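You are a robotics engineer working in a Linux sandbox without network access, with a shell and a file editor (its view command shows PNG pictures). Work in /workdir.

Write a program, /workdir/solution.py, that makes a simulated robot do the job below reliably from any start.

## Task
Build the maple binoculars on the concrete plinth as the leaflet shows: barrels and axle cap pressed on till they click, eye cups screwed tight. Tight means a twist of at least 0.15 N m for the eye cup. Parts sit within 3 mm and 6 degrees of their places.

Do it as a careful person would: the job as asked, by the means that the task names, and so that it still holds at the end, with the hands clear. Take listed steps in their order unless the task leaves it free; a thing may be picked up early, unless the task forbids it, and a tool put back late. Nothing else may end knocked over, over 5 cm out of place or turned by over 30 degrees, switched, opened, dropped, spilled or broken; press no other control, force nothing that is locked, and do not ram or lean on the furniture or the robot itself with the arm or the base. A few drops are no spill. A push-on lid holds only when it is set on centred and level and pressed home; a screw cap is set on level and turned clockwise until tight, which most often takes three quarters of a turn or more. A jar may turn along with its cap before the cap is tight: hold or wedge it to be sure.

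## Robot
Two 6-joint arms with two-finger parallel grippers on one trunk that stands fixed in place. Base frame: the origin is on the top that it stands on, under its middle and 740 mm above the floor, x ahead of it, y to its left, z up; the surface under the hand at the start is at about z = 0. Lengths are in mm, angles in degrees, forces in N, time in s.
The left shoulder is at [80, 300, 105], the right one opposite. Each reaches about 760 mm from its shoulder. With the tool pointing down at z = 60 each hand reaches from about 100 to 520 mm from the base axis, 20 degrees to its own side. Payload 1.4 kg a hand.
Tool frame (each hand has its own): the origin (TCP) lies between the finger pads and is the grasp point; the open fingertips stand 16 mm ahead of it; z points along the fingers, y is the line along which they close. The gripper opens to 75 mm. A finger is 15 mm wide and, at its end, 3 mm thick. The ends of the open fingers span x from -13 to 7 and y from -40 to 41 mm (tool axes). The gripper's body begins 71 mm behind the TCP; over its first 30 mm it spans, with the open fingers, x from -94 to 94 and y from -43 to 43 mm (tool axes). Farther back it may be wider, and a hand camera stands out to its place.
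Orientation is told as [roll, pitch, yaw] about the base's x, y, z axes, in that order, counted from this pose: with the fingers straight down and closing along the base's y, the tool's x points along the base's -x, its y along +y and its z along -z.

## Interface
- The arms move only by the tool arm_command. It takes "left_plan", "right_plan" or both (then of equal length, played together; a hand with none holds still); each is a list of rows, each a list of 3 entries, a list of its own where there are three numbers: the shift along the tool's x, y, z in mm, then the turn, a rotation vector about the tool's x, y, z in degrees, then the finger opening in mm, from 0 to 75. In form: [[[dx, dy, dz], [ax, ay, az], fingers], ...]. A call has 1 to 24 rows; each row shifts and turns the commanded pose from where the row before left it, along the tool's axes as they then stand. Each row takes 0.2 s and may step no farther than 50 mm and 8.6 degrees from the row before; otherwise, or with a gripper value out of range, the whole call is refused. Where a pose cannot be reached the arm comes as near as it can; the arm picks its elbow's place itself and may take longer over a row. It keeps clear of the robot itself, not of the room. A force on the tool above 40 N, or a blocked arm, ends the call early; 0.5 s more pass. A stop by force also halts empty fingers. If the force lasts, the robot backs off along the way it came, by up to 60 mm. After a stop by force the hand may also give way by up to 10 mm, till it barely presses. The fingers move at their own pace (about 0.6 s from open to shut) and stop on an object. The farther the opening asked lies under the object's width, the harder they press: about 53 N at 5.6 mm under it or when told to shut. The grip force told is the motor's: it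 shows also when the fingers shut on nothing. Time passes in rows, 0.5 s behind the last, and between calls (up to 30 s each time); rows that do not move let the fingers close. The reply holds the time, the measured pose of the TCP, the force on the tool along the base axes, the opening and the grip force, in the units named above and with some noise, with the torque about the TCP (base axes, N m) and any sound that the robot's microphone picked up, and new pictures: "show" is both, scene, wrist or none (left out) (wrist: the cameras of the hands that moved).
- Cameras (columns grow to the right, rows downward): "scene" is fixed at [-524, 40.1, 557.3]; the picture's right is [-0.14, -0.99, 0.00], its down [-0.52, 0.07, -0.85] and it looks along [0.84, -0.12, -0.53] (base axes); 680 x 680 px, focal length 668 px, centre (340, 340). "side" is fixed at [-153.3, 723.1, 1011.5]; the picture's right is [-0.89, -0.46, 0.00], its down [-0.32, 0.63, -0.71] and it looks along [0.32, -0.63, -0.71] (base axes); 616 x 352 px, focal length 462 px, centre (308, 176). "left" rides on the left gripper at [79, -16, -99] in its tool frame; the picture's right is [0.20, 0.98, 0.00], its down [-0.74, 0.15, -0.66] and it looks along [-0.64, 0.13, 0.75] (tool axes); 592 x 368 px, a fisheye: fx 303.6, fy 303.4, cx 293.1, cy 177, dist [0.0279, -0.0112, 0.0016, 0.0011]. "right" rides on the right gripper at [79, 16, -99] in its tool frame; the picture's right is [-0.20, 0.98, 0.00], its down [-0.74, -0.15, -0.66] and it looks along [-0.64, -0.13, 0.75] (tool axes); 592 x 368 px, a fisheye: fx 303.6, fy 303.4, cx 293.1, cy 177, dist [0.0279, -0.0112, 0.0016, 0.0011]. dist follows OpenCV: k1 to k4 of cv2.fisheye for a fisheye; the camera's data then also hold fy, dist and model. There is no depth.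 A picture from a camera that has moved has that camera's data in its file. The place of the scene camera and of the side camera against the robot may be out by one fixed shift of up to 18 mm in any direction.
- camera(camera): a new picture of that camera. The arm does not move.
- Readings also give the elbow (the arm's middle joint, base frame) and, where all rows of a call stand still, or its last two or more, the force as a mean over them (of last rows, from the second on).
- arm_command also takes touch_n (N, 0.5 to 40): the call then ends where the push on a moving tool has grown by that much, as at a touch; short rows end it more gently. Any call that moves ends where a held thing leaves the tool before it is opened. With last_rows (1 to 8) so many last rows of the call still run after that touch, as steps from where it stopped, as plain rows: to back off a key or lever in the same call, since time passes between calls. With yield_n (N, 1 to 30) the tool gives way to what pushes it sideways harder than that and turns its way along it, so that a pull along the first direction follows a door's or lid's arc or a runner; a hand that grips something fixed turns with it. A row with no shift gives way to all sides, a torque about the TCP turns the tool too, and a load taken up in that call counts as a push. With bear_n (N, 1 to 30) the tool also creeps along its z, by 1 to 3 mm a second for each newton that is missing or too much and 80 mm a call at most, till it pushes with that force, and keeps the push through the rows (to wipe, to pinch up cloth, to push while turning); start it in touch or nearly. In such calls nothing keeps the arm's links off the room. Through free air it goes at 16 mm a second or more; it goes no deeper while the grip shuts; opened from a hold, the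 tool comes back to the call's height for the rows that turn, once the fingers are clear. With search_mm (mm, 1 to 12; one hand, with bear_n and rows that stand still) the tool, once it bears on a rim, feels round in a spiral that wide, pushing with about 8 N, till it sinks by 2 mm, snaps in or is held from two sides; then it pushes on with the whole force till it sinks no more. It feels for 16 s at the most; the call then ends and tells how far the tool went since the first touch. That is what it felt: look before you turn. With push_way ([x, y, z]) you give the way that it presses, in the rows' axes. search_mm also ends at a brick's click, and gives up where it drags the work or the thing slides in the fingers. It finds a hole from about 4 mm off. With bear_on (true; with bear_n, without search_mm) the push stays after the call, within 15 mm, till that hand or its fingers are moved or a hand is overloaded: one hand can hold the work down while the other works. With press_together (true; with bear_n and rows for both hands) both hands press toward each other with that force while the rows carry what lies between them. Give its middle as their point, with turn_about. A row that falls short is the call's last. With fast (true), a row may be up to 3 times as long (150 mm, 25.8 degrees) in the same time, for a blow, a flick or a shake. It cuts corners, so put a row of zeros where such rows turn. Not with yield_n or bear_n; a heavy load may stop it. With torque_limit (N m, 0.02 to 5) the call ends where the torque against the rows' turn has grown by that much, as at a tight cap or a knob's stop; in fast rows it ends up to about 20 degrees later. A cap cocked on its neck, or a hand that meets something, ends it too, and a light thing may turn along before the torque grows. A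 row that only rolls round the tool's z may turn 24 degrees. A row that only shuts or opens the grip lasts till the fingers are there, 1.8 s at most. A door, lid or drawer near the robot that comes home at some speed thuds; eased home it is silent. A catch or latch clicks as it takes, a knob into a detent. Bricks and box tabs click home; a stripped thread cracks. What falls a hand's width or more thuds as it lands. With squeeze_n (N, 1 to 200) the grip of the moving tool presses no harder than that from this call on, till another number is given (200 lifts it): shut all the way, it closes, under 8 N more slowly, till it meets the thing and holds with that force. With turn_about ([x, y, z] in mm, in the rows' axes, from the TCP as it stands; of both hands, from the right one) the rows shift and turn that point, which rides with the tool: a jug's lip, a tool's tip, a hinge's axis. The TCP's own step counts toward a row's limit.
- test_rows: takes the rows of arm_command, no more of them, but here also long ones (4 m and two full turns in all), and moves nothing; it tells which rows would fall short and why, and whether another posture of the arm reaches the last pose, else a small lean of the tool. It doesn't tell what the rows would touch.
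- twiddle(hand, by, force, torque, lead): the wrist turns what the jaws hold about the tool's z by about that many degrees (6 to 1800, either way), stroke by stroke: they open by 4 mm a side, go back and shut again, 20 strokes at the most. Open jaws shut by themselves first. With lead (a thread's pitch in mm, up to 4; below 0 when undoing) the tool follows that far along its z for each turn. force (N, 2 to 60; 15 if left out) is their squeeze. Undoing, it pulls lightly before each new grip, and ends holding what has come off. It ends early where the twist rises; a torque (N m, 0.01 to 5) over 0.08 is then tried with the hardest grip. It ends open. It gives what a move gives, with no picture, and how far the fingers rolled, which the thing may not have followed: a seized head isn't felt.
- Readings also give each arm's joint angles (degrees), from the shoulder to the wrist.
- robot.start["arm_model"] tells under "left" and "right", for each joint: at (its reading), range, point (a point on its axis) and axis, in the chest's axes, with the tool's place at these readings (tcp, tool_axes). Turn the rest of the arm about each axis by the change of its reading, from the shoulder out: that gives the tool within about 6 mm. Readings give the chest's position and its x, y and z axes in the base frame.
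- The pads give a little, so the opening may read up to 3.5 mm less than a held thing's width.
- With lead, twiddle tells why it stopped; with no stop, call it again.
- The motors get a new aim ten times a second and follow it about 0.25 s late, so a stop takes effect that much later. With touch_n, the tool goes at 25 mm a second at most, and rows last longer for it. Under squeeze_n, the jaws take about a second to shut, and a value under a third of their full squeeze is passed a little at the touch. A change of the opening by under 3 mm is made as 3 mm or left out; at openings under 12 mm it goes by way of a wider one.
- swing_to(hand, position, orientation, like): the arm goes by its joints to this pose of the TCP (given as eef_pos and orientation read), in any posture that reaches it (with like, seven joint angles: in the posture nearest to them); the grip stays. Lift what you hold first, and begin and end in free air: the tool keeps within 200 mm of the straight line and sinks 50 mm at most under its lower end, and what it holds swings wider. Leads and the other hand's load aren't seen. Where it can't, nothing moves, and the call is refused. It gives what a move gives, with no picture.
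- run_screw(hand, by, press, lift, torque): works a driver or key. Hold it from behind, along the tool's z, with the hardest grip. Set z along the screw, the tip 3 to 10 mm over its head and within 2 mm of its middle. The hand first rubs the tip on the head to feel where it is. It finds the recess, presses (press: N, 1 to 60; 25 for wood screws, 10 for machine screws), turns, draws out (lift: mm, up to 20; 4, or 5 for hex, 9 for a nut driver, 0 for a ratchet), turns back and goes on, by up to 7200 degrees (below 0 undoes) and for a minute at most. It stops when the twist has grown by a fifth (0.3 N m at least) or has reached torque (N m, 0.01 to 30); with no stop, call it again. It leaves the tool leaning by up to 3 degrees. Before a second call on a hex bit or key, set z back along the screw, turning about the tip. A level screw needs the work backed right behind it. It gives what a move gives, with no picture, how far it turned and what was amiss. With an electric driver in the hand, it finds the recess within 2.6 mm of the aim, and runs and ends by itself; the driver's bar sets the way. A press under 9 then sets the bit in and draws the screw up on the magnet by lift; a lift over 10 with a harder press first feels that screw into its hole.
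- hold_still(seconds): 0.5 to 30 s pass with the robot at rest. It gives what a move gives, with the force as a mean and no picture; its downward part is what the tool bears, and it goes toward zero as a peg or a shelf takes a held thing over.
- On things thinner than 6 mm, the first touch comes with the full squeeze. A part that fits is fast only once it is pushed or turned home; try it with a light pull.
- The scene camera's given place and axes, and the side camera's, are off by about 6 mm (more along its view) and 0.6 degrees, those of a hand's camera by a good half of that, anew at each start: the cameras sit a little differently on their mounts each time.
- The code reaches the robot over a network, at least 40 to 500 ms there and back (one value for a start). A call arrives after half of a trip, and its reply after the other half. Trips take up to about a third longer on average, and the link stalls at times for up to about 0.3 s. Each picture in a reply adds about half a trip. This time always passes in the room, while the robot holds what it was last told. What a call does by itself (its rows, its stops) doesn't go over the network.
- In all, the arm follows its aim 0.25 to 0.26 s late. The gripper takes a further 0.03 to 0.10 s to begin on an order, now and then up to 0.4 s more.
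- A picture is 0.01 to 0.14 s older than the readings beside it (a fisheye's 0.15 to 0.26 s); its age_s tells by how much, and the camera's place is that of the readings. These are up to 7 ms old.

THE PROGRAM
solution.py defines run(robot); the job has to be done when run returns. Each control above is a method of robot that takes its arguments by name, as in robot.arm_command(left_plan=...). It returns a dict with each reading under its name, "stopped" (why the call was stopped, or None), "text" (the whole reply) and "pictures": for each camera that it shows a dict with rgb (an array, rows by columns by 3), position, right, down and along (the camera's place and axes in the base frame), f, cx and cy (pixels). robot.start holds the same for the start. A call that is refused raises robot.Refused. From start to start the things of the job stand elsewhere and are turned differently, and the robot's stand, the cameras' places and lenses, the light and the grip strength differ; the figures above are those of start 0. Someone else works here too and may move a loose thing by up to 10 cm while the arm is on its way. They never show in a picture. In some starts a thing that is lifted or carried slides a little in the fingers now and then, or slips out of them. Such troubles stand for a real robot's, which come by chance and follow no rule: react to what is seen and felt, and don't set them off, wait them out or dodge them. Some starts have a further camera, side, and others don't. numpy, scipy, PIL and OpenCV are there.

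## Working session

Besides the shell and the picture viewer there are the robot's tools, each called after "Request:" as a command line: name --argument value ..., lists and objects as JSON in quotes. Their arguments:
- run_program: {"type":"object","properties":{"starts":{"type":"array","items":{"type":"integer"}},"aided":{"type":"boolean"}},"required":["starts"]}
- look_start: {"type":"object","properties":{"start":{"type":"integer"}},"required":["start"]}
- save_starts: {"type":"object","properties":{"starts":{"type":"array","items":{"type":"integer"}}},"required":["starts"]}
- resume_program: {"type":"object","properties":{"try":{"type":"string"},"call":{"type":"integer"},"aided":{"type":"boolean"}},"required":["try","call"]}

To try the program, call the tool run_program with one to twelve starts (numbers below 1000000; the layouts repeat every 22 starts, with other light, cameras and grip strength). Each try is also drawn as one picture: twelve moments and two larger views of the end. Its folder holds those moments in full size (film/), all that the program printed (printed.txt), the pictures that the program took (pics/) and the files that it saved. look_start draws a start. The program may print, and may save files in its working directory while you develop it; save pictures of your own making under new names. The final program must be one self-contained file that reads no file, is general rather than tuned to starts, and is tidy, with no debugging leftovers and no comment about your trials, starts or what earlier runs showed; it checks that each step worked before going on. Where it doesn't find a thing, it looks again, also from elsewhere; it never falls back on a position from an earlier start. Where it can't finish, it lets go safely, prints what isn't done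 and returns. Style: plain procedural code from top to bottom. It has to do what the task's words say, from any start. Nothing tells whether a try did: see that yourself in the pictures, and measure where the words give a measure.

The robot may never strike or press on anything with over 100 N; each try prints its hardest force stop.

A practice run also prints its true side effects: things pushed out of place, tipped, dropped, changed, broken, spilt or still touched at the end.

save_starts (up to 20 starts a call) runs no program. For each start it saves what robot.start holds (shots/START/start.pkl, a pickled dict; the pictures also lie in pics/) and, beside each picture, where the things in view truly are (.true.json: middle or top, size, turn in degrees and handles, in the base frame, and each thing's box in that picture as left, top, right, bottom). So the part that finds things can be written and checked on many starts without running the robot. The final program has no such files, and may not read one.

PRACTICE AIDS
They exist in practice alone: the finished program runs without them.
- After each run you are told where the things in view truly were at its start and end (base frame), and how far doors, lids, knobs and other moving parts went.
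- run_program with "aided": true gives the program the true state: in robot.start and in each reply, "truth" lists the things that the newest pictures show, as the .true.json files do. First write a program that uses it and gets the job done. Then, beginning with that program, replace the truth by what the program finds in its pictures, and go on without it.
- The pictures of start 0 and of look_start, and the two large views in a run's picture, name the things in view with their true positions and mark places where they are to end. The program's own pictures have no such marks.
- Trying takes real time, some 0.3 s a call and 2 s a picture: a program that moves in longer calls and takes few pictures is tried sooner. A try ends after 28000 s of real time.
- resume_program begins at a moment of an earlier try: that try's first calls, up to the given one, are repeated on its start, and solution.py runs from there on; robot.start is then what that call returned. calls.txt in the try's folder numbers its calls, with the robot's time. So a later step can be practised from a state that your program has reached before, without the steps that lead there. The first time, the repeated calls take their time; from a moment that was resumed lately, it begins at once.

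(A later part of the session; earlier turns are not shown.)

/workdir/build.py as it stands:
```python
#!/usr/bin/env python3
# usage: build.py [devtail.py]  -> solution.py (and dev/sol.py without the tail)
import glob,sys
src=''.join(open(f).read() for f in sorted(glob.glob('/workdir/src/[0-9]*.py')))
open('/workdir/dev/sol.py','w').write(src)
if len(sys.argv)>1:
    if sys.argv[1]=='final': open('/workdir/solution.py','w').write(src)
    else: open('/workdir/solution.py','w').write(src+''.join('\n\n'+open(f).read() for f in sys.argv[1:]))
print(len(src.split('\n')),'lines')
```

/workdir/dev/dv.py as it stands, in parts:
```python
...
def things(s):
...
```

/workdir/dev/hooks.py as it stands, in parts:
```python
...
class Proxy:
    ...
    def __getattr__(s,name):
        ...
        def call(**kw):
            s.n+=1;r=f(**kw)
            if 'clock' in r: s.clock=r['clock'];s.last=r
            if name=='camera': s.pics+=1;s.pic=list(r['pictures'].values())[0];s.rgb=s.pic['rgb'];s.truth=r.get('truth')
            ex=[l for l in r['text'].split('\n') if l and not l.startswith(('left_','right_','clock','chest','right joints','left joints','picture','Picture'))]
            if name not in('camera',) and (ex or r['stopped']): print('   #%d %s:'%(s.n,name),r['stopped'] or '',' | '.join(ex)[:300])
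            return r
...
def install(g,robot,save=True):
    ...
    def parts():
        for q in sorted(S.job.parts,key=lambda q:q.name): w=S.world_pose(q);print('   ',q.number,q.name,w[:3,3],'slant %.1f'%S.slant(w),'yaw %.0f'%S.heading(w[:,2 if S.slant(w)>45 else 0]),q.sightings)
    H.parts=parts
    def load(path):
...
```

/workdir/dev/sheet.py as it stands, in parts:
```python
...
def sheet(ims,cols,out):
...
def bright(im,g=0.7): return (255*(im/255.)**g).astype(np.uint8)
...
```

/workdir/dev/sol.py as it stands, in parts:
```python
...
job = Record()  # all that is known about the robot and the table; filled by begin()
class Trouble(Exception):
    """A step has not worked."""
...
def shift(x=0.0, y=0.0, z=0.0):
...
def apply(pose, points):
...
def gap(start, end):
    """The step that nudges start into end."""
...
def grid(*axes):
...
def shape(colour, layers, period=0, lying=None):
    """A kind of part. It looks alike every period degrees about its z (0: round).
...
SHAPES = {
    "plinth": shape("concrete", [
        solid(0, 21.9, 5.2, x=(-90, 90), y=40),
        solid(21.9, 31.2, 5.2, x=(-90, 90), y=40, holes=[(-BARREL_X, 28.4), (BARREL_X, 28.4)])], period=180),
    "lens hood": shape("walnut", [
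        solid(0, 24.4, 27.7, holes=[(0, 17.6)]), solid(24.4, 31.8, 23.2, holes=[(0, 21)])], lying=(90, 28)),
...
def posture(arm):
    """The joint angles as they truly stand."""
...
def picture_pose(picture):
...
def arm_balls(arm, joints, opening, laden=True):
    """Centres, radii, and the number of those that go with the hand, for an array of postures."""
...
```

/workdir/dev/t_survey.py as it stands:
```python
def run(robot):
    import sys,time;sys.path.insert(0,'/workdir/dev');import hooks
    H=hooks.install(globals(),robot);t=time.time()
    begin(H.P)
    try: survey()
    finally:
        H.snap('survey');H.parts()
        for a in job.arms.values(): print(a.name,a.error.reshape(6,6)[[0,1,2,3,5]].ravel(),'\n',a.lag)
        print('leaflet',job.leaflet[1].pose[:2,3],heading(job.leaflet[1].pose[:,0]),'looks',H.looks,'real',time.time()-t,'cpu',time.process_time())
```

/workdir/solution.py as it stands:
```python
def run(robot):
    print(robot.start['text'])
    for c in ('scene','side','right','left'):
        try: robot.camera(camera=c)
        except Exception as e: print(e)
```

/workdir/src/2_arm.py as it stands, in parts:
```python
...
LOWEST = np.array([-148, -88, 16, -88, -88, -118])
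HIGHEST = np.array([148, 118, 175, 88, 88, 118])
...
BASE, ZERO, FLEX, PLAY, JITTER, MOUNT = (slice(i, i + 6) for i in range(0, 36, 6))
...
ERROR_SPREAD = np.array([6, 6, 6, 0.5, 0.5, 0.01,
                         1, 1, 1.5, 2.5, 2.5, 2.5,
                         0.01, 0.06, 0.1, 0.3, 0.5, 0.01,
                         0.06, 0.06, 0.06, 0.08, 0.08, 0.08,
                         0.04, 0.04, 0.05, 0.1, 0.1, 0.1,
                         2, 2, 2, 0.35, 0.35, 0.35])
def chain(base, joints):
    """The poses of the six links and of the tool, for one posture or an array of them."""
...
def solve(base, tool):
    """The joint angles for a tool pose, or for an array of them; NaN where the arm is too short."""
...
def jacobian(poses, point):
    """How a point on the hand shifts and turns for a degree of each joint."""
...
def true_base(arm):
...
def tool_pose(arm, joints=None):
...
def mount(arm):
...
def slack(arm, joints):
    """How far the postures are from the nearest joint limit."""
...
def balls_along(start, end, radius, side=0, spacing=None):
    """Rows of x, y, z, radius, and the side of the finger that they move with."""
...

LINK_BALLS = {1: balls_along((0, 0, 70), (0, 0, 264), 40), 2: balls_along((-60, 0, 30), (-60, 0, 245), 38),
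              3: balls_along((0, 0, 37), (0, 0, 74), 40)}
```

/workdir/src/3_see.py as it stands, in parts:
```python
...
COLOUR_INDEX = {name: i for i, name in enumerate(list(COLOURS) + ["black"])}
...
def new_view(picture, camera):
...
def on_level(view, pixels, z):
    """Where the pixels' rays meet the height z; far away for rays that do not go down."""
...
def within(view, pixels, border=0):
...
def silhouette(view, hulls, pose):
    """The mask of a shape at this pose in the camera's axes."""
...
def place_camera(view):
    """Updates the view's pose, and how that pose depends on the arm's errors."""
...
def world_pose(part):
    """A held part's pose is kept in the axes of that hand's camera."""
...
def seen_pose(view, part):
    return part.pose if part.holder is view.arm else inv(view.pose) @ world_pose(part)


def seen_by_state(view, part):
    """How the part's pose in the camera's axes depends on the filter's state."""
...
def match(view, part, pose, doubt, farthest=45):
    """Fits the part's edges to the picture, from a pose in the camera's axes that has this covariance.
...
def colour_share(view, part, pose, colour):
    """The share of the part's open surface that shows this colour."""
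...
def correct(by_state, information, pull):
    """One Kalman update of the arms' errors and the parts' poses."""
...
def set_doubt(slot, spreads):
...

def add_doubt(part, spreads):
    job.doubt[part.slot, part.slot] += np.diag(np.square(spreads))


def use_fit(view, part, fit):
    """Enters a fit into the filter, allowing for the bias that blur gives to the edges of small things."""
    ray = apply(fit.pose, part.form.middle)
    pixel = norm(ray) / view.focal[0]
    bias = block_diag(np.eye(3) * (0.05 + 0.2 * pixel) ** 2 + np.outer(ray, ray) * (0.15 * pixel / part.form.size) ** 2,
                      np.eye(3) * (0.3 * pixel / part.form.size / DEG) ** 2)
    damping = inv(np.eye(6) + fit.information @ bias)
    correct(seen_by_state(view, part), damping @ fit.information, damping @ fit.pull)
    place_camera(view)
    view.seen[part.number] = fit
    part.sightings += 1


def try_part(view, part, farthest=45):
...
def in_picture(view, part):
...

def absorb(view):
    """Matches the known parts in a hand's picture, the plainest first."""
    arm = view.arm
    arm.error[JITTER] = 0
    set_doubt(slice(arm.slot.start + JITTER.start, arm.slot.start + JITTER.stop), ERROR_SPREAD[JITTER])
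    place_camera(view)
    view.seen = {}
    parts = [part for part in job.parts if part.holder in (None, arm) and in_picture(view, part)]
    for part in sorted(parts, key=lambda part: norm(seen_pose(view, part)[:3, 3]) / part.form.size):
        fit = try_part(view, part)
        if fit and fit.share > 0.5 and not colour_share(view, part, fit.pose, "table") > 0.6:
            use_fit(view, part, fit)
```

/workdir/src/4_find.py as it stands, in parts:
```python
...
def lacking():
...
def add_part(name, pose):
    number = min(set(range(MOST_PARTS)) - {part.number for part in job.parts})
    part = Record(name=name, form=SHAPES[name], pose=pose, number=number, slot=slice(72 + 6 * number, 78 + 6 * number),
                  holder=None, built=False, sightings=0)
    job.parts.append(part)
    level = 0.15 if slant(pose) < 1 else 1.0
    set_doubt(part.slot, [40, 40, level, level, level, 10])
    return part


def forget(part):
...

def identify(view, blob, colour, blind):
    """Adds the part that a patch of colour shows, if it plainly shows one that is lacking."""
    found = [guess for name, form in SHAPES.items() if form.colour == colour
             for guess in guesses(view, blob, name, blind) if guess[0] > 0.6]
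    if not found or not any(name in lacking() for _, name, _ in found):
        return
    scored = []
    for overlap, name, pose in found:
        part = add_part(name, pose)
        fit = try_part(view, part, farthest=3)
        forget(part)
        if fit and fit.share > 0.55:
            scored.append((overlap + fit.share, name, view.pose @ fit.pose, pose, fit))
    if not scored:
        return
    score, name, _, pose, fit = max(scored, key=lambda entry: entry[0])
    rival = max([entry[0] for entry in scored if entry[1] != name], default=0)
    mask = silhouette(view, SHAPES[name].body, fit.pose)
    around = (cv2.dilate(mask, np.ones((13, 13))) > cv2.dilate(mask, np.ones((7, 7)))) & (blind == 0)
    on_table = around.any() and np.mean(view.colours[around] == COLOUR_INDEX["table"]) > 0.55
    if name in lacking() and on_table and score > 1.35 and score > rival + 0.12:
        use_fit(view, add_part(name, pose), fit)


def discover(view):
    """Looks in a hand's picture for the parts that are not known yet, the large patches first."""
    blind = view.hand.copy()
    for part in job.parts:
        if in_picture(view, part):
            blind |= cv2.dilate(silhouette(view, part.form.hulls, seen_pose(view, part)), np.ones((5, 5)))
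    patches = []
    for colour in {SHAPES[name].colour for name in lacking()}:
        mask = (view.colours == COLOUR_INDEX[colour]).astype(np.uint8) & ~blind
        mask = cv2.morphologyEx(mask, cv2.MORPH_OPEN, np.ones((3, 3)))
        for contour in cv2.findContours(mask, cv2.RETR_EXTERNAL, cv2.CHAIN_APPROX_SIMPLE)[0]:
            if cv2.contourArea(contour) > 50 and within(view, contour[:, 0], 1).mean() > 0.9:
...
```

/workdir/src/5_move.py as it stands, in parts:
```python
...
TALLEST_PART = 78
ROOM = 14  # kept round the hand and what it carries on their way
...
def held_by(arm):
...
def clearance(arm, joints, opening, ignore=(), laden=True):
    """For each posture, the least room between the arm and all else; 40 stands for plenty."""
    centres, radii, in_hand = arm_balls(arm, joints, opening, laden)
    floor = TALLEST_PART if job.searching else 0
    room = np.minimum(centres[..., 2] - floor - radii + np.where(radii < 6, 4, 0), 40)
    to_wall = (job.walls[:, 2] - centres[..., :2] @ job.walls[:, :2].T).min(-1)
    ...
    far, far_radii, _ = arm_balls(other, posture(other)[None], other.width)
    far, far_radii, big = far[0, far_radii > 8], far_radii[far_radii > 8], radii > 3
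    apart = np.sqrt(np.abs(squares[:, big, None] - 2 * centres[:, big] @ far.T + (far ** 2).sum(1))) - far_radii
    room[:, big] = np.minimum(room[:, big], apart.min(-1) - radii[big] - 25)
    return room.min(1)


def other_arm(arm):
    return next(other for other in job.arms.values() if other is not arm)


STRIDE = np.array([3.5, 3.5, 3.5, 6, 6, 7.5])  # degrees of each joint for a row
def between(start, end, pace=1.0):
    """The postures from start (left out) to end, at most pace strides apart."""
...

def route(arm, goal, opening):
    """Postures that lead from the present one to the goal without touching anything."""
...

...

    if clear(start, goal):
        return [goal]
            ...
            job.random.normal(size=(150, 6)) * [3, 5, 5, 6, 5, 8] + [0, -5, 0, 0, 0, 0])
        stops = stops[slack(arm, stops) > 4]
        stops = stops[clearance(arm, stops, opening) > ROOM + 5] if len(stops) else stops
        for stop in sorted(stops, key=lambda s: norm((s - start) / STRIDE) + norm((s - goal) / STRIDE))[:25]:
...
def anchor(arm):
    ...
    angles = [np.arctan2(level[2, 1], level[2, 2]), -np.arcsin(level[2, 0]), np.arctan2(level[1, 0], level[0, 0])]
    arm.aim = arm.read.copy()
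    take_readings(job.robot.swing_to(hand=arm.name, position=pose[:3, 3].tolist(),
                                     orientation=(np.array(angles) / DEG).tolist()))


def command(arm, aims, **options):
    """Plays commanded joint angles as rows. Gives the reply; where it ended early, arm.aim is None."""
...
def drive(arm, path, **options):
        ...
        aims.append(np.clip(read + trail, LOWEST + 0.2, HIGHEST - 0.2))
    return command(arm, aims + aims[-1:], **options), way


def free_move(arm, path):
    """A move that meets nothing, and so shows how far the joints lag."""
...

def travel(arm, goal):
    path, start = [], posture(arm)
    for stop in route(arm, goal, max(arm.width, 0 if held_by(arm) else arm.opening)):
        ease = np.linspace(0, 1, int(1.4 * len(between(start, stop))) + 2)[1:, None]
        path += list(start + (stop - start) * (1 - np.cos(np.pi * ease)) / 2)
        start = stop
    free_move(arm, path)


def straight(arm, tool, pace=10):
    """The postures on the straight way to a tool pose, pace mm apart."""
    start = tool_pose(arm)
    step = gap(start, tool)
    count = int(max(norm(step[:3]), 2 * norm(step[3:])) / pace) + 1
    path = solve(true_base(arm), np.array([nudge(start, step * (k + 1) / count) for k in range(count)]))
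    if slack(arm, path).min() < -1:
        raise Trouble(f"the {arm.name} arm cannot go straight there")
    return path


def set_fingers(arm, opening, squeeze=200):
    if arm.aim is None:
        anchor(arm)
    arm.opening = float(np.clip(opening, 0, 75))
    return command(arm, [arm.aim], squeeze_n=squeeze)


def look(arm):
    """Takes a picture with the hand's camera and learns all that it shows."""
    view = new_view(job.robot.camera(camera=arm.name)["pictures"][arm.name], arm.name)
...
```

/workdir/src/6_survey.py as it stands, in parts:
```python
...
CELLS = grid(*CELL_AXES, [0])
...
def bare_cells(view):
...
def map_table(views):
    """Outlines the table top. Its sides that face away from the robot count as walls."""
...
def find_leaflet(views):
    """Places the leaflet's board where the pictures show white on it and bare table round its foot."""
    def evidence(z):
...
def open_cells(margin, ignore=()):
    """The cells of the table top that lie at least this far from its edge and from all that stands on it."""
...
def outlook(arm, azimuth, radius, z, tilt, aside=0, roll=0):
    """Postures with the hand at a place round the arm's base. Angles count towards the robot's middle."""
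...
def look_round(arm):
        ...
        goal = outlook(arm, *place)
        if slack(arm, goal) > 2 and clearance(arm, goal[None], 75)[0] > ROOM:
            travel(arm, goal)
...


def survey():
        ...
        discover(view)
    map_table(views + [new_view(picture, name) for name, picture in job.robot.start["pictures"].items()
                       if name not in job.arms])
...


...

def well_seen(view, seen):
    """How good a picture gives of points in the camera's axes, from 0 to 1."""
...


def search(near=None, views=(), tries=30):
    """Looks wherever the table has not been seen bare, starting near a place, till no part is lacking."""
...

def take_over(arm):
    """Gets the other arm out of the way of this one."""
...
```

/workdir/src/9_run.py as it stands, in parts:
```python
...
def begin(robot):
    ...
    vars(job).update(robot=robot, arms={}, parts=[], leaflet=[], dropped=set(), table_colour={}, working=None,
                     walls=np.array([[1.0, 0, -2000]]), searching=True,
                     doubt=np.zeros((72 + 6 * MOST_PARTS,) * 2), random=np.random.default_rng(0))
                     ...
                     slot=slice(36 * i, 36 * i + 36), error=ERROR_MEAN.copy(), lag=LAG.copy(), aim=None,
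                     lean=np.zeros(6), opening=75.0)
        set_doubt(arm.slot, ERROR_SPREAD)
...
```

Request:
resume_program --try "011_start9" --call 39

```text
start 9: the program ran to its end; ended at 86 s after 4 calls; force stops 0; side effects: none; picture: runs/012_start9/film.png
truly, at the start (base frame, mm): concrete plinth middle [298.0, -125.0, 16.0], turned -88.0 degrees; axle bridge middle [416.0, -18.0, 37.0], turned 83.0 degrees; eyepiece yoke middle [416.0, -178.0, 6.0], turned -88.0 degrees; lens hood middle [131.0, -14.0, 17.0], turned 30.0 degrees; objective lens middle [283.0, 53.0, 8.0], turned -167.0 degrees; prism housing middle [436.0, 231.0, 39.0], turned 166.0 degrees; lens hood middle [138.0, -139.0, 17.0], turned -56.0 degrees; objective lens middle [186.0, -282.0, 8.0], turned -150.0 degrees; prism housing middle [267.0, -284.0, 39.0], turned 95.0 degrees; long eyepiece middle [217.0, 204.0, 13.0], turned 43.0 degrees; short eyepiece middle [460.0, -460.0, 7.0], turned 70.0 degrees; dioptre ring middle [498.0, -352.0, 6.0], turned -89.0 degrees; focus ring middle [459.0, 114.0, 7.0], turned -157.0 degrees; maple barrel middle [342.0, 319.0, 24.0], turned -69.0 degrees; eye cup middle [252.0, 120.0, 9.0], turned -127.0 degrees; maple barrel middle [380.0, -340.0, 24.0], turned -153.0 degrees
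truly, at the end (base frame, mm): concrete plinth middle [298.0, -125.0, 16.0], turned -88.0 degrees; axle bridge middle [416.0, -18.0, 37.0], turned 83.0 degrees; eyepiece yoke middle [416.0, -178.0, 6.0], turned -88.0 degrees; lens hood middle [131.0, -14.0, 17.0], turned 30.0 degrees; objective lens middle [283.0, 53.0, 8.0], turned -167.0 degrees; prism housing middle [436.0, 231.0, 39.0], turned 166.0 degrees; lens hood middle [138.0, -139.0, 17.0], turned -56.0 degrees; objective lens middle [186.0, -282.0, 8.0], turned -150.0 degrees; prism housing middle [267.0, -284.0, 39.0], turned 95.0 degrees; long eyepiece middle [217.0, 204.0, 13.0], turned 43.0 degrees; short eyepiece middle [460.0, -460.0, 7.0], turned 70.0 degrees; dioptre ring middle [498.0, -352.0, 6.0], turned -89.0 degrees; focus ring middle [459.0, 114.0, 7.0], turned -157.0 degrees; maple barrel middle [342.0, 319.0, 24.0], turned -69.0 degrees; eye cup middle [252.0, 120.0, 9.0], turned -127.0 degrees; maple barrel middle [380.0, -340.0, 24.0], turned -153.0 degrees
clock: 85.3
left_eef_pos: [-71.0, -135.8, 138.0]
left_orientation: [-20.9, -14.7, -54.4]
left_force: [0.1, -0.6, 2.7]
left_wrist_torque: [-0.1, 0.11, 0.0]
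left_gripper_width: 74.9
left_grip_force: 0.0
left_joint angles: [101.3, 24.5, 0.0, 74.4, 56.1, 86.0, 45.1]
left_elbow: [35.0, 173.2, 345.2]
right_eef_pos: [204.8, -300.6, 168.2]
right_orientation: [-0.4, -6.0, 2.8]
right_force: [-1.2, 1.3, 0.4]
right_wrist_torque: [-0.09, -0.08, -0.07]
right_gripper_width: 74.9
right_grip_force: 0.0
right_joint angles: [0.7, -22.5, 0.0, 111.8, 84.6, 90.2, -2.1]
right_elbow: [-20.8, -301.0, 349.0]
left joints allow a turn about the tool's z of: [30.0, -70.0]
the right forearm leant on something, up to 12 N
chest position: [0.1, -0.1, 105.0]
chest axes: [[1.0, 0.0, 0.0], [0.0, 1.0, 0.0], [0.0, 0.0, 1.0]]
```

Request:
resume_program --try "011_start9" --call 38

```text
start 9: the program ran to its end; ended at 81 s after 4 calls; force stops 0; side effects: none; picture: runs/013_start9/film.png
truly, at the start (base frame, mm): concrete plinth middle [298.0, -125.0, 16.0], turned -88.0 degrees; axle bridge middle [416.0, -18.0, 37.0], turned 83.0 degrees; eyepiece yoke middle [416.0, -178.0, 6.0], turned -88.0 degrees; lens hood middle [131.0, -14.0, 17.0], turned 30.0 degrees; objective lens middle [283.0, 53.0, 8.0], turned -167.0 degrees; prism housing middle [436.0, 231.0, 39.0], turned 166.0 degrees; lens hood middle [138.0, -139.0, 17.0], turned -56.0 degrees; objective lens middle [186.0, -282.0, 8.0], turned -150.0 degrees; prism housing middle [267.0, -284.0, 39.0], turned 95.0 degrees; long eyepiece middle [217.0, 204.0, 13.0], turned 43.0 degrees; short eyepiece middle [460.0, -460.0, 7.0], turned 70.0 degrees; dioptre ring middle [498.0, -352.0, 6.0], turned -89.0 degrees; focus ring middle [459.0, 114.0, 7.0], turned -157.0 degrees; maple barrel middle [342.0, 319.0, 24.0], turned -69.0 degrees; eye cup middle [252.0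, 120.0, 9.0], turned -127.0 degrees; maple barrel middle [380.0, -340.0, 24.0], turned -153.0 degrees
truly, at the end (base frame, mm): concrete plinth middle [298.0, -125.0, 16.0], turned -88.0 degrees; axle bridge middle [416.0, -18.0, 37.0], turned 83.0 degrees; eyepiece yoke middle [416.0, -178.0, 6.0], turned -88.0 degrees; lens hood middle [131.0, -14.0, 17.0], turned 30.0 degrees; objective lens middle [283.0, 53.0, 8.0], turned -167.0 degrees; prism housing middle [436.0, 231.0, 39.0], turned 166.0 degrees; lens hood middle [138.0, -139.0, 17.0], turned -56.0 degrees; objective lens middle [186.0, -282.0, 8.0], turned -150.0 degrees; prism housing middle [267.0, -284.0, 39.0], turned 95.0 degrees; long eyepiece middle [217.0, 204.0, 13.0], turned 43.0 degrees; short eyepiece middle [460.0, -460.0, 7.0], turned 70.0 degrees; dioptre ring middle [498.0, -352.0, 6.0], turned -89.0 degrees; focus ring middle [459.0, 114.0, 7.0], turned -157.0 degrees; maple barrel middle [342.0, 319.0, 24.0], turned -69.0 degrees; eye cup middle [252.0, 120.0, 9.0], turned -127.0 degrees; maple barrel middle [380.0, -340.0, 24.0], turned -153.0 degrees
clock: 80.1
left_eef_pos: [147.3, -106.9, 320.3]
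left_orientation: [-48.3, -28.4, -19.1]
left_force: [-2.6, 6.1, -6.1]
left_wrist_torque: [0.16, -0.1, 0.02]
left_gripper_width: 74.9
left_grip_force: 0.0
left_joint angles: [68.1, 0.7, 0.0, 76.2, 50.3, 75.5, 43.3]
left_elbow: [69.0, 278.2, 369.2]
right_eef_pos: [206.2, -301.7, 165.7]
right_orientation: [-0.4, -4.8, 2.4]
right_force: [2.2, -0.2, 1.2]
right_wrist_torque: [-0.1, -0.08, -0.07]
right_gripper_width: 74.9
right_grip_force: 0.0
right_joint angles: [0.3, -21.3, 0.0, 111.8, 84.7, 90.3, -2.1]
right_elbow: [-15.8, -300.0, 351.0]
left joints allow a turn about the tool's z of: [170.0, -70.0]
chest position: [0.1, -0.1, 105.0]
chest axes: [[1.0, 0.0, 0.0], [0.0, 1.0, 0.0], [0.0, 0.0, 1.0]]
```

```bash
cd /workdir && python3 - <<'E'
s=open('dev/hooks.py').read()
s=s.replace("            if 'clock' in r: s.clock","            pickle.dump((s.n,name,kw,{k:v for k,v in r.items() if k!='pictures'}),open('log.pkl','ab'))\n            if 'clock' in r: s.clock")
open('dev/hooks.py','w').write(s)
E
cat >> dev/dv.py <<'E'
def log(run):
    out=[];f=open(f'/workdir/runs/{run}/log.pkl','rb')
    try:
        while True: out.append(pickle.load(f))
    except EOFError: return out
E
./build.py dev/t_survey.py
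```

```text
1276 lines
```

Request:
run_program --starts '[9]'

```text
start 9: the program ran to its end; ended at 270 s after 113 calls; force stops 0; side effects: none; picture: runs/014_start9/film.png
truly, at the start (base frame, mm): concrete plinth middle [298.0, -125.0, 16.0], turned -88.0 degrees; axle bridge middle [416.0, -18.0, 37.0], turned 83.0 degrees; eyepiece yoke middle [416.0, -178.0, 6.0], turned -88.0 degrees; lens hood middle [131.0, -14.0, 17.0], turned 30.0 degrees; objective lens middle [283.0, 53.0, 8.0], turned -167.0 degrees; prism housing middle [436.0, 231.0, 39.0], turned 166.0 degrees; lens hood middle [138.0, -139.0, 17.0], turned -56.0 degrees; objective lens middle [186.0, -282.0, 8.0], turned -150.0 degrees; prism housing middle [267.0, -284.0, 39.0], turned 95.0 degrees; long eyepiece middle [217.0, 204.0, 13.0], turned 43.0 degrees; short eyepiece middle [460.0, -460.0, 7.0], turned 70.0 degrees; dioptre ring middle [498.0, -352.0, 6.0], turned -89.0 degrees; focus ring middle [459.0, 114.0, 7.0], turned -157.0 degrees; maple barrel middle [342.0, 319.0, 24.0], turned -69.0 degrees; eye cup middle [252.0, 120.0, 9.0], turned -127.0 degrees; maple barrel middle [380.0, -340.0, 24.0], turned -153.0 degrees
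truly, at the end (base frame, mm): concrete plinth middle [298.0, -125.0, 16.0], turned -88.0 degrees; axle bridge middle [416.0, -18.0, 37.0], turned 83.0 degrees; eyepiece yoke middle [416.0, -178.0, 6.0], turned -88.0 degrees; lens hood middle [131.0, -14.0, 17.0], turned 30.0 degrees; objective lens middle [283.0, 53.0, 8.0], turned -167.0 degrees; prism housing middle [436.0, 231.0, 39.0], turned 166.0 degrees; lens hood middle [138.0, -139.0, 17.0], turned -56.0 degrees; objective lens middle [186.0, -282.0, 8.0], turned -150.0 degrees; prism housing middle [267.0, -284.0, 39.0], turned 95.0 degrees; long eyepiece middle [217.0, 204.0, 13.0], turned 43.0 degrees; short eyepiece middle [460.0, -460.0, 7.0], turned 70.0 degrees; dioptre ring middle [498.0, -352.0, 6.0], turned -89.0 degrees; focus ring middle [459.0, 114.0, 7.0], turned -157.0 degrees; maple barrel middle [342.0, 319.0, 24.0], turned -69.0 degrees; eye cup middle [252.0, 120.0, 9.0], turned -127.0 degrees; maple barrel middle [380.0, -340.0, 24.0], turned -153.0 degrees
[40 83s] look r 15 
[46 102s] look r 15 hood2:73 barr5:82 lens7:96 cup8:80 hous9:100 eyep10:100
[50 114s] look r 16 barr3:53 eyep12:97 ring15:90
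[55 129s] look l 16 
[61 147s] look r 16 
[66 160s] look l 17 plin0:89 barr3:60 yoke4:99 hous9:91 brid11:93 ring15:84 ring16:91
[71 174s] look r 17 
[77 194s] look l 17 plin0:88 hous1:88 hood2:70 barr3:74 yoke4:77 hood13:60 lens14:80
[82 208s] look r 17 plin0:92 hous1:94 hood2:85 barr3:82 yoke4:99 barr5:84 cup6:79 lens7:95 cup8:74 eyep12:100 hood13:75 lens14:92
[86 214s] look l 17 barr5:84 hous9:91 brid11:91 ring16:98
[91 225s] look r 17 
[95 234s] look r 17 hous9:95
[98 239s] look r 17 barr3:60 eyep12:98 ring15:89
[101 244s] look r 17 hous9:96
[105 253s] look r 17 
[109 261s] look r 17 hous9:93
[113 270s] look r 18 eyep12:97 ring15:95 cap17:83
    17 axle cap [ 404.86 -493.49   -0.  ] slant 0.0 yaw 21 1
    3 barrel [ 415.9  -316.39   31.52] slant 101.5 yaw -153 25
    5 barrel [330.24 360.63  31.29] slant 101.0 yaw -69 23
    11 bridge [418.2  -11.1   -0.34] slant 0.1 yaw 83 23
    15 dioptre ring [ 499.5  -344.05    0.03] slant 0.0 yaw -0 4
    6 eye cup [ 294.49 -353.35   -0.02] slant 0.0 yaw -2 13
    8 eye cup [254.01 127.46   0.03] slant 0.0 yaw -0 16
    16 focus ring [460.18 121.62   0.01] slant 0.0 yaw 0 2
    7 lens [285.34  59.87   0.3 ] slant 0.2 yaw 8 18
    14 lens [ 189.52 -275.24    0.17] slant 0.0 yaw 11 5
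    2 lens hood [133.11  -7.3    0.08] slant 0.0 yaw 10 17
    13 lens hood [ 140.19 -132.49   -0.01] slant 0.0 yaw 8 11
    10 long eyepiece [219.18 210.76   0.09] slant 0.1 yaw 14 12
    0 plinth [ 301.68 -117.92   -0.08] slant 0.1 yaw 92 27
    1 prism housing [ 269.71 -271.48   -0.09] slant 0.3 yaw -84 16
    9 prism housing [430.69 239.59  -0.06] slant 0.2 yaw -14 20
    12 short eyepiece [ 462.73 -452.41    0.13] slant 0.1 yaw 13 9
    4 yoke [ 418.74 -171.     -0.22] slant 0.2 yaw 92 23
right [ 5.57  3.41  0.25  0.06 -0.59 -0.   -0.05 -0.12  0.42 -0.44 -0.61  1.66  0.    0.05  0.1   0.51  1.84  0.   -0.25 -0.04 -0.04 -0.09 -0.18 -0.23 -2.47 -0.17 -1.61 -0.    0.35  0.01] 
 [[-0.44 -1.01 -1.44 -1.12 -0.95 -0.6 ]
 [ 0.41  1.24  0.87  1.09  1.25  0.89]]
left [-6.17 -5.17 -0.52 -0.59 -0.87  0.    0.1   0.47 -0.7  -1.6  -2.78  4.    0.    0.06  0.03  0.67  1.71 -0.   -0.3  -0.04 -0.02 -0.16 -0.22 -0.22  1.46 -0.74 -0.24 -0.45 -0.32  0.11] 
 [[-0.28 -0.59 -1.29 -1.29 -0.74 -0.51]
 [ 0.46  0.8   0.84  0.94  0.74  0.88]]
leaflet [516. -88.] -0.5 looks 31 real 162.15291571617126 cpu 11.679299849
```

```bash
cd /workdir && ls runs/013_start9/pics && cat > /tmp/a.py <<'E'
import sys;sys.path.insert(0,'/workdir/dev')
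from dv import *
import sol as S,hooks,types
class R: start={'clock':0}
H=hooks.install(vars(S),R())
H.load('/workdir/runs/011_start9/state_survey.pkl')
L,Rr=S.job.arms['left'],S.job.arms['right']
L.read=np.array([-68.1,.7,76.2,50.3,14.5,-43.3]);Rr.read=np.array([.3,-21.3,111.8,84.7,.3,-2.1])
ims=[]
for f in sorted(glob.glob('/workdir/runs/013_start9/pics/*_s*.png')):
    if '000_' in f: continue
    j=json.load(open(f[:-3]+'json'));im=bright(cv2.imread(f));print(j)
    T=S.picture_pose(j);sc=1.5;im=cv2.resize(im,None,fx=sc,fy=sc)
    for a in (L,Rr):
        c,r,_=S.arm_balls(a,S.posture(a)[None],75)
        p=S.apply(S.inv(T),c[0]);u=(p[:,:2]/p[:,2:]*j['f']+[j['cx'],j['cy']])*sc
        m=np.zeros(im.shape[:2],np.uint8)
        for uu,pp,rr in zip(u,p,r): cv2.circle(m,tuple(int(x) for x in uu),int(rr*j['f']/pp[2]*sc),1,-1)
        cv2.drawContours(im,cv2.findContours(m,cv2.RETR_LIST,cv2.CHAIN_APPROX_SIMPLE)[0],-1,(0,255,255))
    ims.append(im)
sheet(ims,2,'/workdir/v/a.png')
E
python3 /tmp/a.py
```

```text
053_scene.json
053_scene.png
054_side.json
054_side.png
055_right.json
055_right.png
056_left.json
056_left.png
{'position': [-330.2, 954.0, 625.6], 'right': [-0.8474, -0.531, 0.0], 'down': [-0.2091, 0.3337, -0.9192], 'along': [0.4881, -0.7789, -0.3937], 'f': 934.1, 'cx': 340.0, 'cy': 340.0, 'age_s': 0.09}
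{'position': [-531.2, 913.1, 1266.2], 'right': [-0.7628, -0.6467, 0.0], 'down': [-0.4376, 0.5162, -0.7362], 'along': [0.4761, -0.5615, -0.6768], 'f': 483.6, 'cx': 308.0, 'cy': 176.0, 'age_s': 0.06}
```

View /workdir/v/a.png

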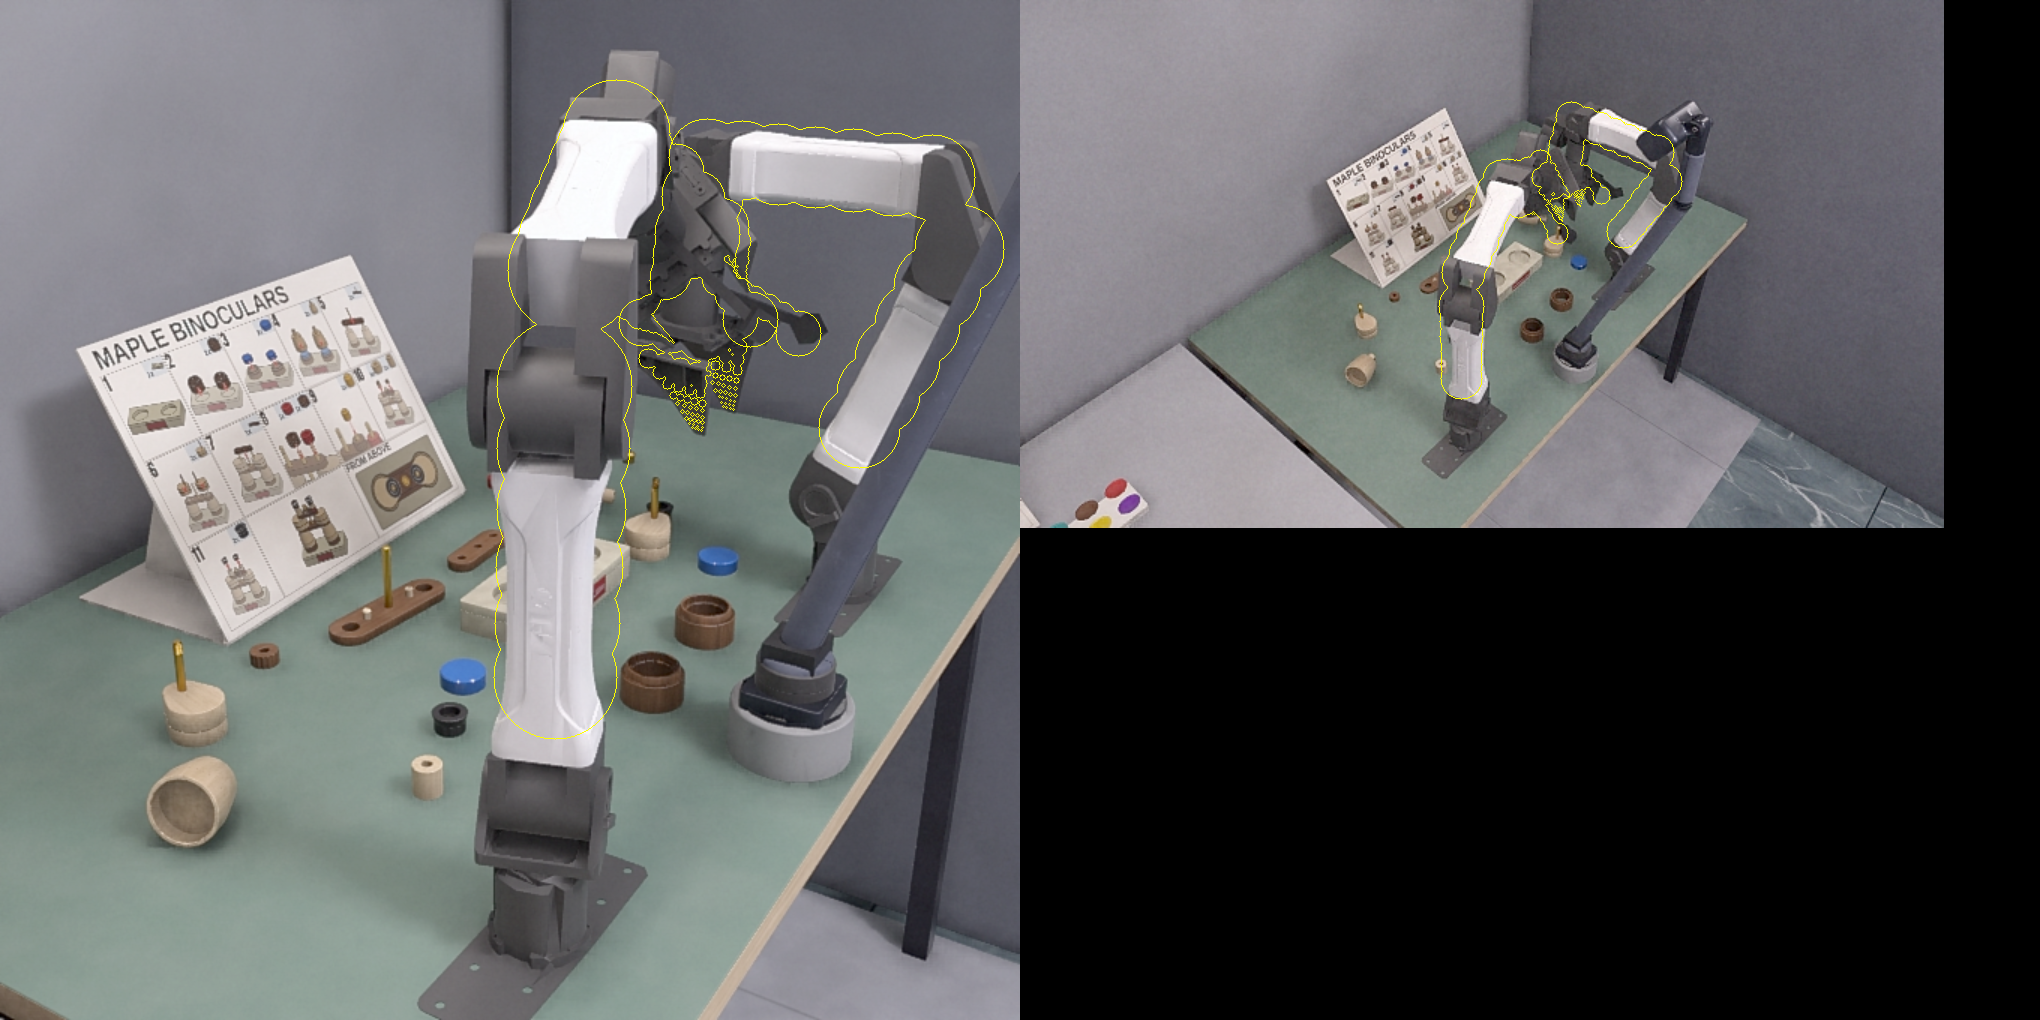

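```bash
cd /workdir && cp -r src /tmp/src_bak0 && python3 - <<'E'
import re
def sub(f,a,b,n=1):
    s=open(f).read();assert s.count(a)>=1,(f,a);open(f,'w').write(s.replace(a,b) if n==0 else s.replace(a,b,n))
sub('src/2_arm.py','''LINK_BALLS = {1: balls_along((0, 0, 70), (0, 0, 264), 40), 2: balls_along((-60, 0, 30), (-60, 0, 245), 38),
              3: balls_along((0, 0, 37), (0, 0, 74), 40)}''','''LINK_BALLS = {1: balls_along((0, 0, 70), (0, 0, 230), 40),
              2: np.vstack([balls_along((0, 0, 0), (-55, 0, 25), 60), balls_along((-60, 0, 65), (-60, 0, 245), 40)]),
              3: np.vstack([balls_along((0, 0, 37), (0, 0, 74), 40), balls_along((-35, 0, 74), (-60, 0, 74), 38)])}''')
# ---- seeing
sub('src/3_see.py','''def add_doubt(part, spreads):
    job.doubt[part.slot, part.slot] += np.diag(np.square(spreads))
''','''def looseness(part, spreads):
    """The covariance of a part's pose for these spreads along and about the table's axes."""
    axes = world_pose(part)[:3, :3] @ part.pose[:3, :3].T
    spin = part.pose[:3, 2] * (part.form.period == 0)
    factor = block_diag(axes.T, (np.eye(3) - np.outer(spin, spin)) @ axes.T) * spreads
    return factor @ factor.T


def add_doubt(part, spreads):
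    job.doubt[part.slot, part.slot] += looseness(part, spreads)


def reset_doubt(part, spreads):
    set_doubt(part.slot, np.zeros(6))
    add_doubt(part, spreads)
''')
sub('src/3_see.py','''def use_fit(view, part, fit):
    """Enters a fit into the filter, allowing for the bias that blur gives to the edges of small things."""
    ray''','''def evidence(view, part, fit):
    """A fit's information and pull, allowing for the bias that blur gives to the edges of small things."""
    ray''')
sub('src/3_see.py','''    correct(seen_by_state(view, part), damping @ fit.information, damping @ fit.pull)
    place_camera(view)
    view.seen[part.number] = fit
    part.sightings += 1
''','''    return damping @ fit.information, damping @ fit.pull


def use_fit(view, part, fit):
    correct(seen_by_state(view, part), *evidence(view, part, fit))
    place_camera(view)
    view.seen[part.number] = fit
''')
s=open('src/3_see.py').read()
i=s.index('def absorb(view):')
s=s[:i]+'''SLIP = [0.7, 0.7, 3, 3, 3, 1]  # how a part may slide in the fingers


def follow_held(view, part):
    """Keeps the pose that a held part had when it was gripped, unless the picture plainly shows that it has slid."""
    own = job.doubt[part.slot, part.slot]
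    loose = own + looseness(part, SLIP)
    fit = match(view, part, part.pose, loose)
    if not fit or fit.share < 0.45:
        return
    information, pull = evidence(view, part, fit)
    gains = [pull @ doubt @ np.linalg.solve(np.eye(6) + information @ doubt, pull) for doubt in (own, loose)]
    view.seen[part.number] = fit
    if gains[1] - gains[0] > 12:
        add_doubt(part, SLIP)
        use_fit(view, part, fit)


def absorb(view):
    """Matches the known parts in a hand's picture, the plainest first. Forgets loose ones that are plainly gone."""
    arm = view.arm
    arm.error[JITTER] = 0
    set_doubt(slice(arm.slot.start + JITTER.start, arm.slot.start + JITTER.stop), ERROR_SPREAD[JITTER])
    place_camera(view)
    view.seen = {}
    if held_by(arm):
        follow_held(view, held_by(arm))
    missed = []
    for part in sorted(job.parts, key=lambda part: norm(seen_pose(view, part)[:3, 3]) / part.form.size):
        if not part.holder and in_picture(view, part):
            fit = try_part(view, part)
            if fit and fit.share > 0.5 and not colour_share(view, part, fit.pose, "table") > 0.6:
                use_fit(view, part, fit)
            elif fit and not part.built:
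                missed.append(part)
    for part in missed:
        pose = seen_pose(view, part)
        if job.surveyed and norm(pose[:3, 3]) < 20 * part.form.size and colour_share(view, part, pose, "table") > 0.6:
            forget(part)
'''
open('src/3_see.py','w').write(s)
# ---- finding
sub('src/4_find.py','''holder=None, built=False, sightings=0)''','''holder=None, built=False)''')
sub('src/4_find.py','''    set_doubt(part.slot, [40, 40, level, level, level, 10])''','''    reset_doubt(part, [40, 40, level, level, level, 10])''')
s=open('src/4_find.py').read()
i=s.index('def discover(view):')
s=s[:i]+'''def patches(view):
    """The patches of colour that stand alone on the table and may be lacking parts, and where nothing can be told."""
    blind = view.hand.copy()
    for thing in job.parts + job.leaflet:
        if in_picture(view, thing):
            blind |= cv2.dilate(silhouette(view, thing.form.hulls, seen_pose(view, thing)), np.ones((5, 5)))
    found = []
    for colour in sorted({SHAPES[name].colour for name in lacking()}):
        mask = (view.colours == COLOUR_INDEX[colour]).astype(np.uint8) & ~blind
        mask = cv2.morphologyEx(mask, cv2.MORPH_OPEN, np.ones((3, 3)))
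        for contour in cv2.findContours(mask, cv2.RETR_EXTERNAL, cv2.CHAIN_APPROX_SIMPLE)[0]:
            if within(view, contour[:, 0], 1).mean() > 0.8:
                blob = cv2.drawContours(np.zeros_like(blind), [contour], 0, 1, -1)
                if table_round(view, blob, blind) > 0.4:
                    found.append(Record(area=cv2.countNonZero(blob), colour=colour, blob=blob, pixel=contour.mean(0)[0]))
    return sorted(found, key=lambda patch: -patch.area), blind


def discover(view):
    """Looks in a hand's picture for the parts that are not known yet, the large patches first."""
    found, blind = patches(view)
    for patch in found:
        if patch.area > 60:
            identify(view, patch.blob, patch.colour, blind)
'''
s=s.replace('''    mask = silhouette(view, SHAPES[name].body, fit.pose)
    around = (cv2.dilate(mask, np.ones((13, 13))) > cv2.dilate(mask, np.ones((7, 7)))) & (blind == 0)
    on_table = around.any() and np.mean(view.colours[around] == COLOUR_INDEX["table"]) > 0.55
''','''    on_table = table_round(view, silhouette(view, SHAPES[name].body, fit.pose), blind) > 0.55
''')
s=s.replace('''def identify(view''','''def table_round(view, mask, blind):
    """The share of bare table in a band round a mask."""
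    around = (cv2.dilate(mask, np.ones((13, 13))) > cv2.dilate(mask, np.ones((7, 7)))) & (blind == 0)
    return np.mean(view.colours[around] == COLOUR_INDEX["table"]) if around.any() else 0


def identify(view''')
open('src/4_find.py','w').write(s)
sub('src/3_see.py','return part.pose if part.holder is view.arm else','return part.pose if part.holder and part.holder is view.arm else')
# ---- moving
sub('src/5_move.py','''    floor = TALLEST_PART if job.searching else 0
    room = np.minimum(centres[..., 2] - floor - radii + np.where(radii < 6, 4, 0), 40)''','''    room = np.minimum(centres[..., 2] - radii + np.where(radii < 6, 8, 0), 40)''')
sub('src/5_move.py','''    far, far_radii, big = far[0, far_radii > 8], far_radii[far_radii > 8], radii > 3
''','''    far, far_radii, big = far[0, far_radii > 3], far_radii[far_radii > 3], radii > 3
''')
sub('src/5_move.py','radii[big] - 25)','radii[big] - 40)')
sub('src/5_move.py','''def other_arm(arm):''','''def lowest(arm, joints):
    """For each posture, the height of the lowest point of the hand and what it carries."""
    centres, radii, in_hand = arm_balls(arm, joints, 75)
    return (centres[:, :in_hand, 2] - radii[:in_hand]).min(1)


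def other_arm(arm):''')
s=open('src/5_move.py').read()
i=s.index('def route(');j=s.index('    if clear(start, goal):')
s=s[:i]+'''def route(arm, start, goal, opening):
    """Postures that lead from start to goal without touching anything, above the loose parts where the ends allow."""
    at_ends = clearance(arm, np.array([start, goal]), opening)
    floor = min(TALLEST_PART + 5, lowest(arm, np.array([start, goal])).min() - 5)

    def clear(a, b):
        for pace in (2, 0.35):
            path = between(a, b, pace)
            off_ends = [np.abs((path - end) / STRIDE).max(1) for end in (start, goal)]
            need = np.min([np.full(len(path), ROOM)] + [room - 2 + off for room, off in zip(at_ends, off_ends)], 0)
            if lowest(arm, path).min() < floor or (clearance(arm, path, opening) < need).any():
                return False
        return True

'''+s[j:]
s=s.replace('''        stops = stops[slack(arm, stops) > 4]
''','''        stops = stops[(slack(arm, stops) > 4) & (lowest(arm, stops) > floor)]
''')
s=s.replace('''    arm.aim = arm.read.copy()
    take''','''    arm.aim, arm.way = arm.read.copy(), np.zeros(6)
    take''')
s=s.replace('''    return command(arm, aims + aims[-1:], **options), way
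''','''    arm.way = np.where(way == 0, arm.way, way)
    return command(arm, aims + aims[-1:], **options), way
''')
i=s.index('def travel(');j=s.index('def straight(')
s=s[:i]+'''def travel(arm, goal):
    path, start = [], posture(arm)
    for stop in route(arm, start, goal, max(arm.width, 0 if held_by(arm) else arm.opening)):
        ease = np.linspace(0, 1, int(1.3 * len(between(start, stop))) + 2)[1:, None]
        path += list(start + (stop - start) * (1 - np.cos(np.pi * ease)) / 2)
        start = stop
    free_move(arm, path)


def way_out(arm, joints, direction, distance):
    """Postures that take the fingertips along a direction, leaning the hand where a joint is at its limit."""
    base, weights, path = true_base(arm), np.array([1, 1, 1, 1.5, 1.5, 1.5]), []
    low, high = LOWEST + 2 + arm.error[ZERO], HIGHEST - 2 + arm.error[ZERO]
    start = chain(base, joints)[6] @ shift(z=10)
    for along in np.linspace(0, distance, int(np.ceil(distance / 10)) + 1)[1:]:
        for _ in range(3):
            poses = chain(base, joints)
            tips = poses[6] @ shift(z=10)
            miss = gap(tips, shift(*direction * along) @ start) * weights
            rates = jacobian(poses, tips[:3, 3]) * weights[:, None]
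            for _ in range(2):
                change = np.linalg.solve(rates.T @ rates + 0.2 * np.eye(6), rates.T @ miss)
                rates = rates * ~(((joints >= high) & (change > 0)) | ((joints <= low) & (change < 0)))
            joints = np.clip(joints + change, np.minimum(low, joints), np.maximum(high, joints))
        path.append(joints)
    return np.array(path)


'''+s[j:]
i=s.index('def set_fingers(')
s=s[:i]+'''def inch(arm, change, rows=2):
    """A small step of some joints. One that goes on as it last went needs no new lead."""
    way = np.sign(change)
    lead = arm.lag.mean(0) + 0.45 * way * np.ptp(arm.lag, axis=0) - arm.error[PLAY] * (way - arm.lean)
    aim = np.where((way == 0) | (way == arm.way), arm.aim, arm.read + lead) + change
    arm.way = np.where(way == 0, arm.way, way)
    return command(arm, list(np.linspace(arm.aim, np.clip(aim, LOWEST + 0.2, HIGHEST - 0.2), rows + 1)[1:]) + [aim])


JOINT_SETS = grid(*[(0, 1)] * 6)[1:]


def settle(arm, point, goal, weights, tries=6):
    """Inches a point of the hand (a pose in the tool's axes) to its goal, till the weighted miss is under 1.

    Joints move in jerks, the more so when they turn back, so each step uses the set of joints that promises most.
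    """
    for attempt in range(tries + 1):
        poses = chain(true_base(arm), posture(arm))
        now = poses[6] @ point
        miss = weights @ gap(now, goal)
        if norm(miss) < 1 or attempt == tries or arm.aim is None:
            return norm(miss)
        rates = weights @ jacobian(poses, now[:3, 3])
        used = rates * JOINT_SETS[:, None]
        changes = np.linalg.solve(used.transpose(0, 2, 1) @ used + 0.1 * np.eye(6), (miss @ used)[..., None])[..., 0]
        jerks = np.where(np.sign(changes) == arm.way, 0.1, 0.2) * JOINT_SETS * norm(rates, axis=0)
        beyond = slack(arm, posture(arm) + changes) < 0.5
        cost = norm(miss - changes @ rates.T, axis=1) ** 2 + norm(jerks, axis=1) ** 2 + 100 * beyond
        inch(arm, changes[cost.argmin()])


'''+s[i:]
open('src/5_move.py','w').write(s)
# ---- survey
s=open('src/6_survey.py').read()
s=s.replace("clearance(arm, goal[None], 75)[0] > ROOM:","clearance(arm, goal[None], 75)[0] > ROOM and lowest(arm, goal[None])[0] > TALLEST_PART + 10:")
i=s.index('    map_table(views + [');j=s.index('def well_seen(')
s=s[:i]+'''    fixed = [new_view(picture, name) for name, picture in job.robot.start["pictures"].items() if name not in job.arms]
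    map_table(views + fixed)
    find_leaflet(views)
    job.surveyed = True
    search(views + fixed)


def best_outlooks(weights):
    """Arms and free postures from which a picture shows most of the weighted cells well, the best first."""
    chosen = job.random.choice(len(CELLS), 200, p=weights / weights.sum())
    found = []
    for arm in job.arms.values():
        places = grid(np.arange(-75, 110, 15), np.arange(130, 660, 55), (125, 170, 230), (-15, 5, 25, 45), (0,), (-45, 0, 45))
        goals = outlook(arm, *places.T)
        goals = goals[slack(arm, goals) > 4]
        tools = tool_pose(arm, goals)
        gain = well_seen(arm.view, apply(inv(tools @ mount(arm)), CELLS[chosen])).sum(1)
        gain *= tools[:, 1, 3] * np.sign(arm.base[1, 3]) > -60
        gain /= 1 + np.abs((goals - posture(arm)) / STRIDE).max(1) / 60 + 0.5 * (arm is not job.working)
        order = np.argsort(-gain)[:400]
        order = order[(clearance(arm, goals[order], 75) > 25) & (lowest(arm, goals[order]) > TALLEST_PART + 15)][:4]
        found += [(gain[i], arm, goals[i]) for i in order]
    return [entry[1:] for entry in sorted(found, key=lambda entry: -entry[0])]


'''+s[j:]
i=s.index('def search(');j=s.index('def take_over(')
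s=s[:i]+'''def hints(view):
    """How strongly each cell is suggested by a patch of about the size and colour of a lacking part."""
    strength = np.zeros(len(CELLS))
    for patch in patches(view)[0]:
        spot = on_level(view, patch.pixel, 8)
        size = np.sqrt(patch.area / np.pi) * norm(spot - view.pose[:3, 3]) / view.focal[0]
        if any(SHAPES[name].colour == patch.colour and 0.35 < size / SHAPES[name].size < 1.3 for name in lacking()):
            strength += np.exp(-(norm(CELLS - spot, axis=1) / 25) ** 2)
    return strength


def search(views, near=None, tries=25):
    """Looks where the pictures hint at a part or have not shown bare table, till no part is lacking."""
    interest = np.ones(len(CELLS)) if near is None else 0.01 + np.exp(-(norm(CELLS[:, :2] - near[:2], axis=1) / 120) ** 2)
    interest *= np.min([norm(CELLS - arm.base[:3, 3], axis=1) for arm in job.arms.values()], 0) < 760
    hinted = [(view, hints(view)) for view in views if lacking()]
    for view in views:
        interest *= np.where(bare_cells(view), 0.05 if view.arm else 0.3, 1)
    for _ in range(tries):
        if not lacking():
            return
        weights = (interest + 30 * sum(strength for _, strength in hinted)) * open_cells(15)
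        for arm, goal in best_outlooks(weights):
            try:
                take_over(arm)
                arm.opening = 75.0
                travel(arm, goal)
            except Trouble:
                continue
            known = lacking()
            view = look(arm)
            left = np.where(bare_cells(view), 0.03, 1 - 0.7 * well_seen(view, apply(inv(view.pose), CELLS)))
            interest *= left
            hinted = [(old, strength * left * (lacking() == known or hints(old) > 0.01)) for old, strength in hinted]
            hinted.append((view, 0.3 * left * hints(view)))
            break
    if lacking():
        raise Trouble("not found: " + ", ".join(lacking()))


'''+s[j:]
open('src/6_survey.py','w').write(s)
sub('src/9_run.py','searching=True','surveyed=False')
sub('src/9_run.py','lean=np.zeros(6),','lean=np.zeros(6), way=np.zeros(6),')
sub('dev/hooks.py',",q.sightings)",")")
E
./build.py dev/t_survey.py
```

```text
1403 lines
```

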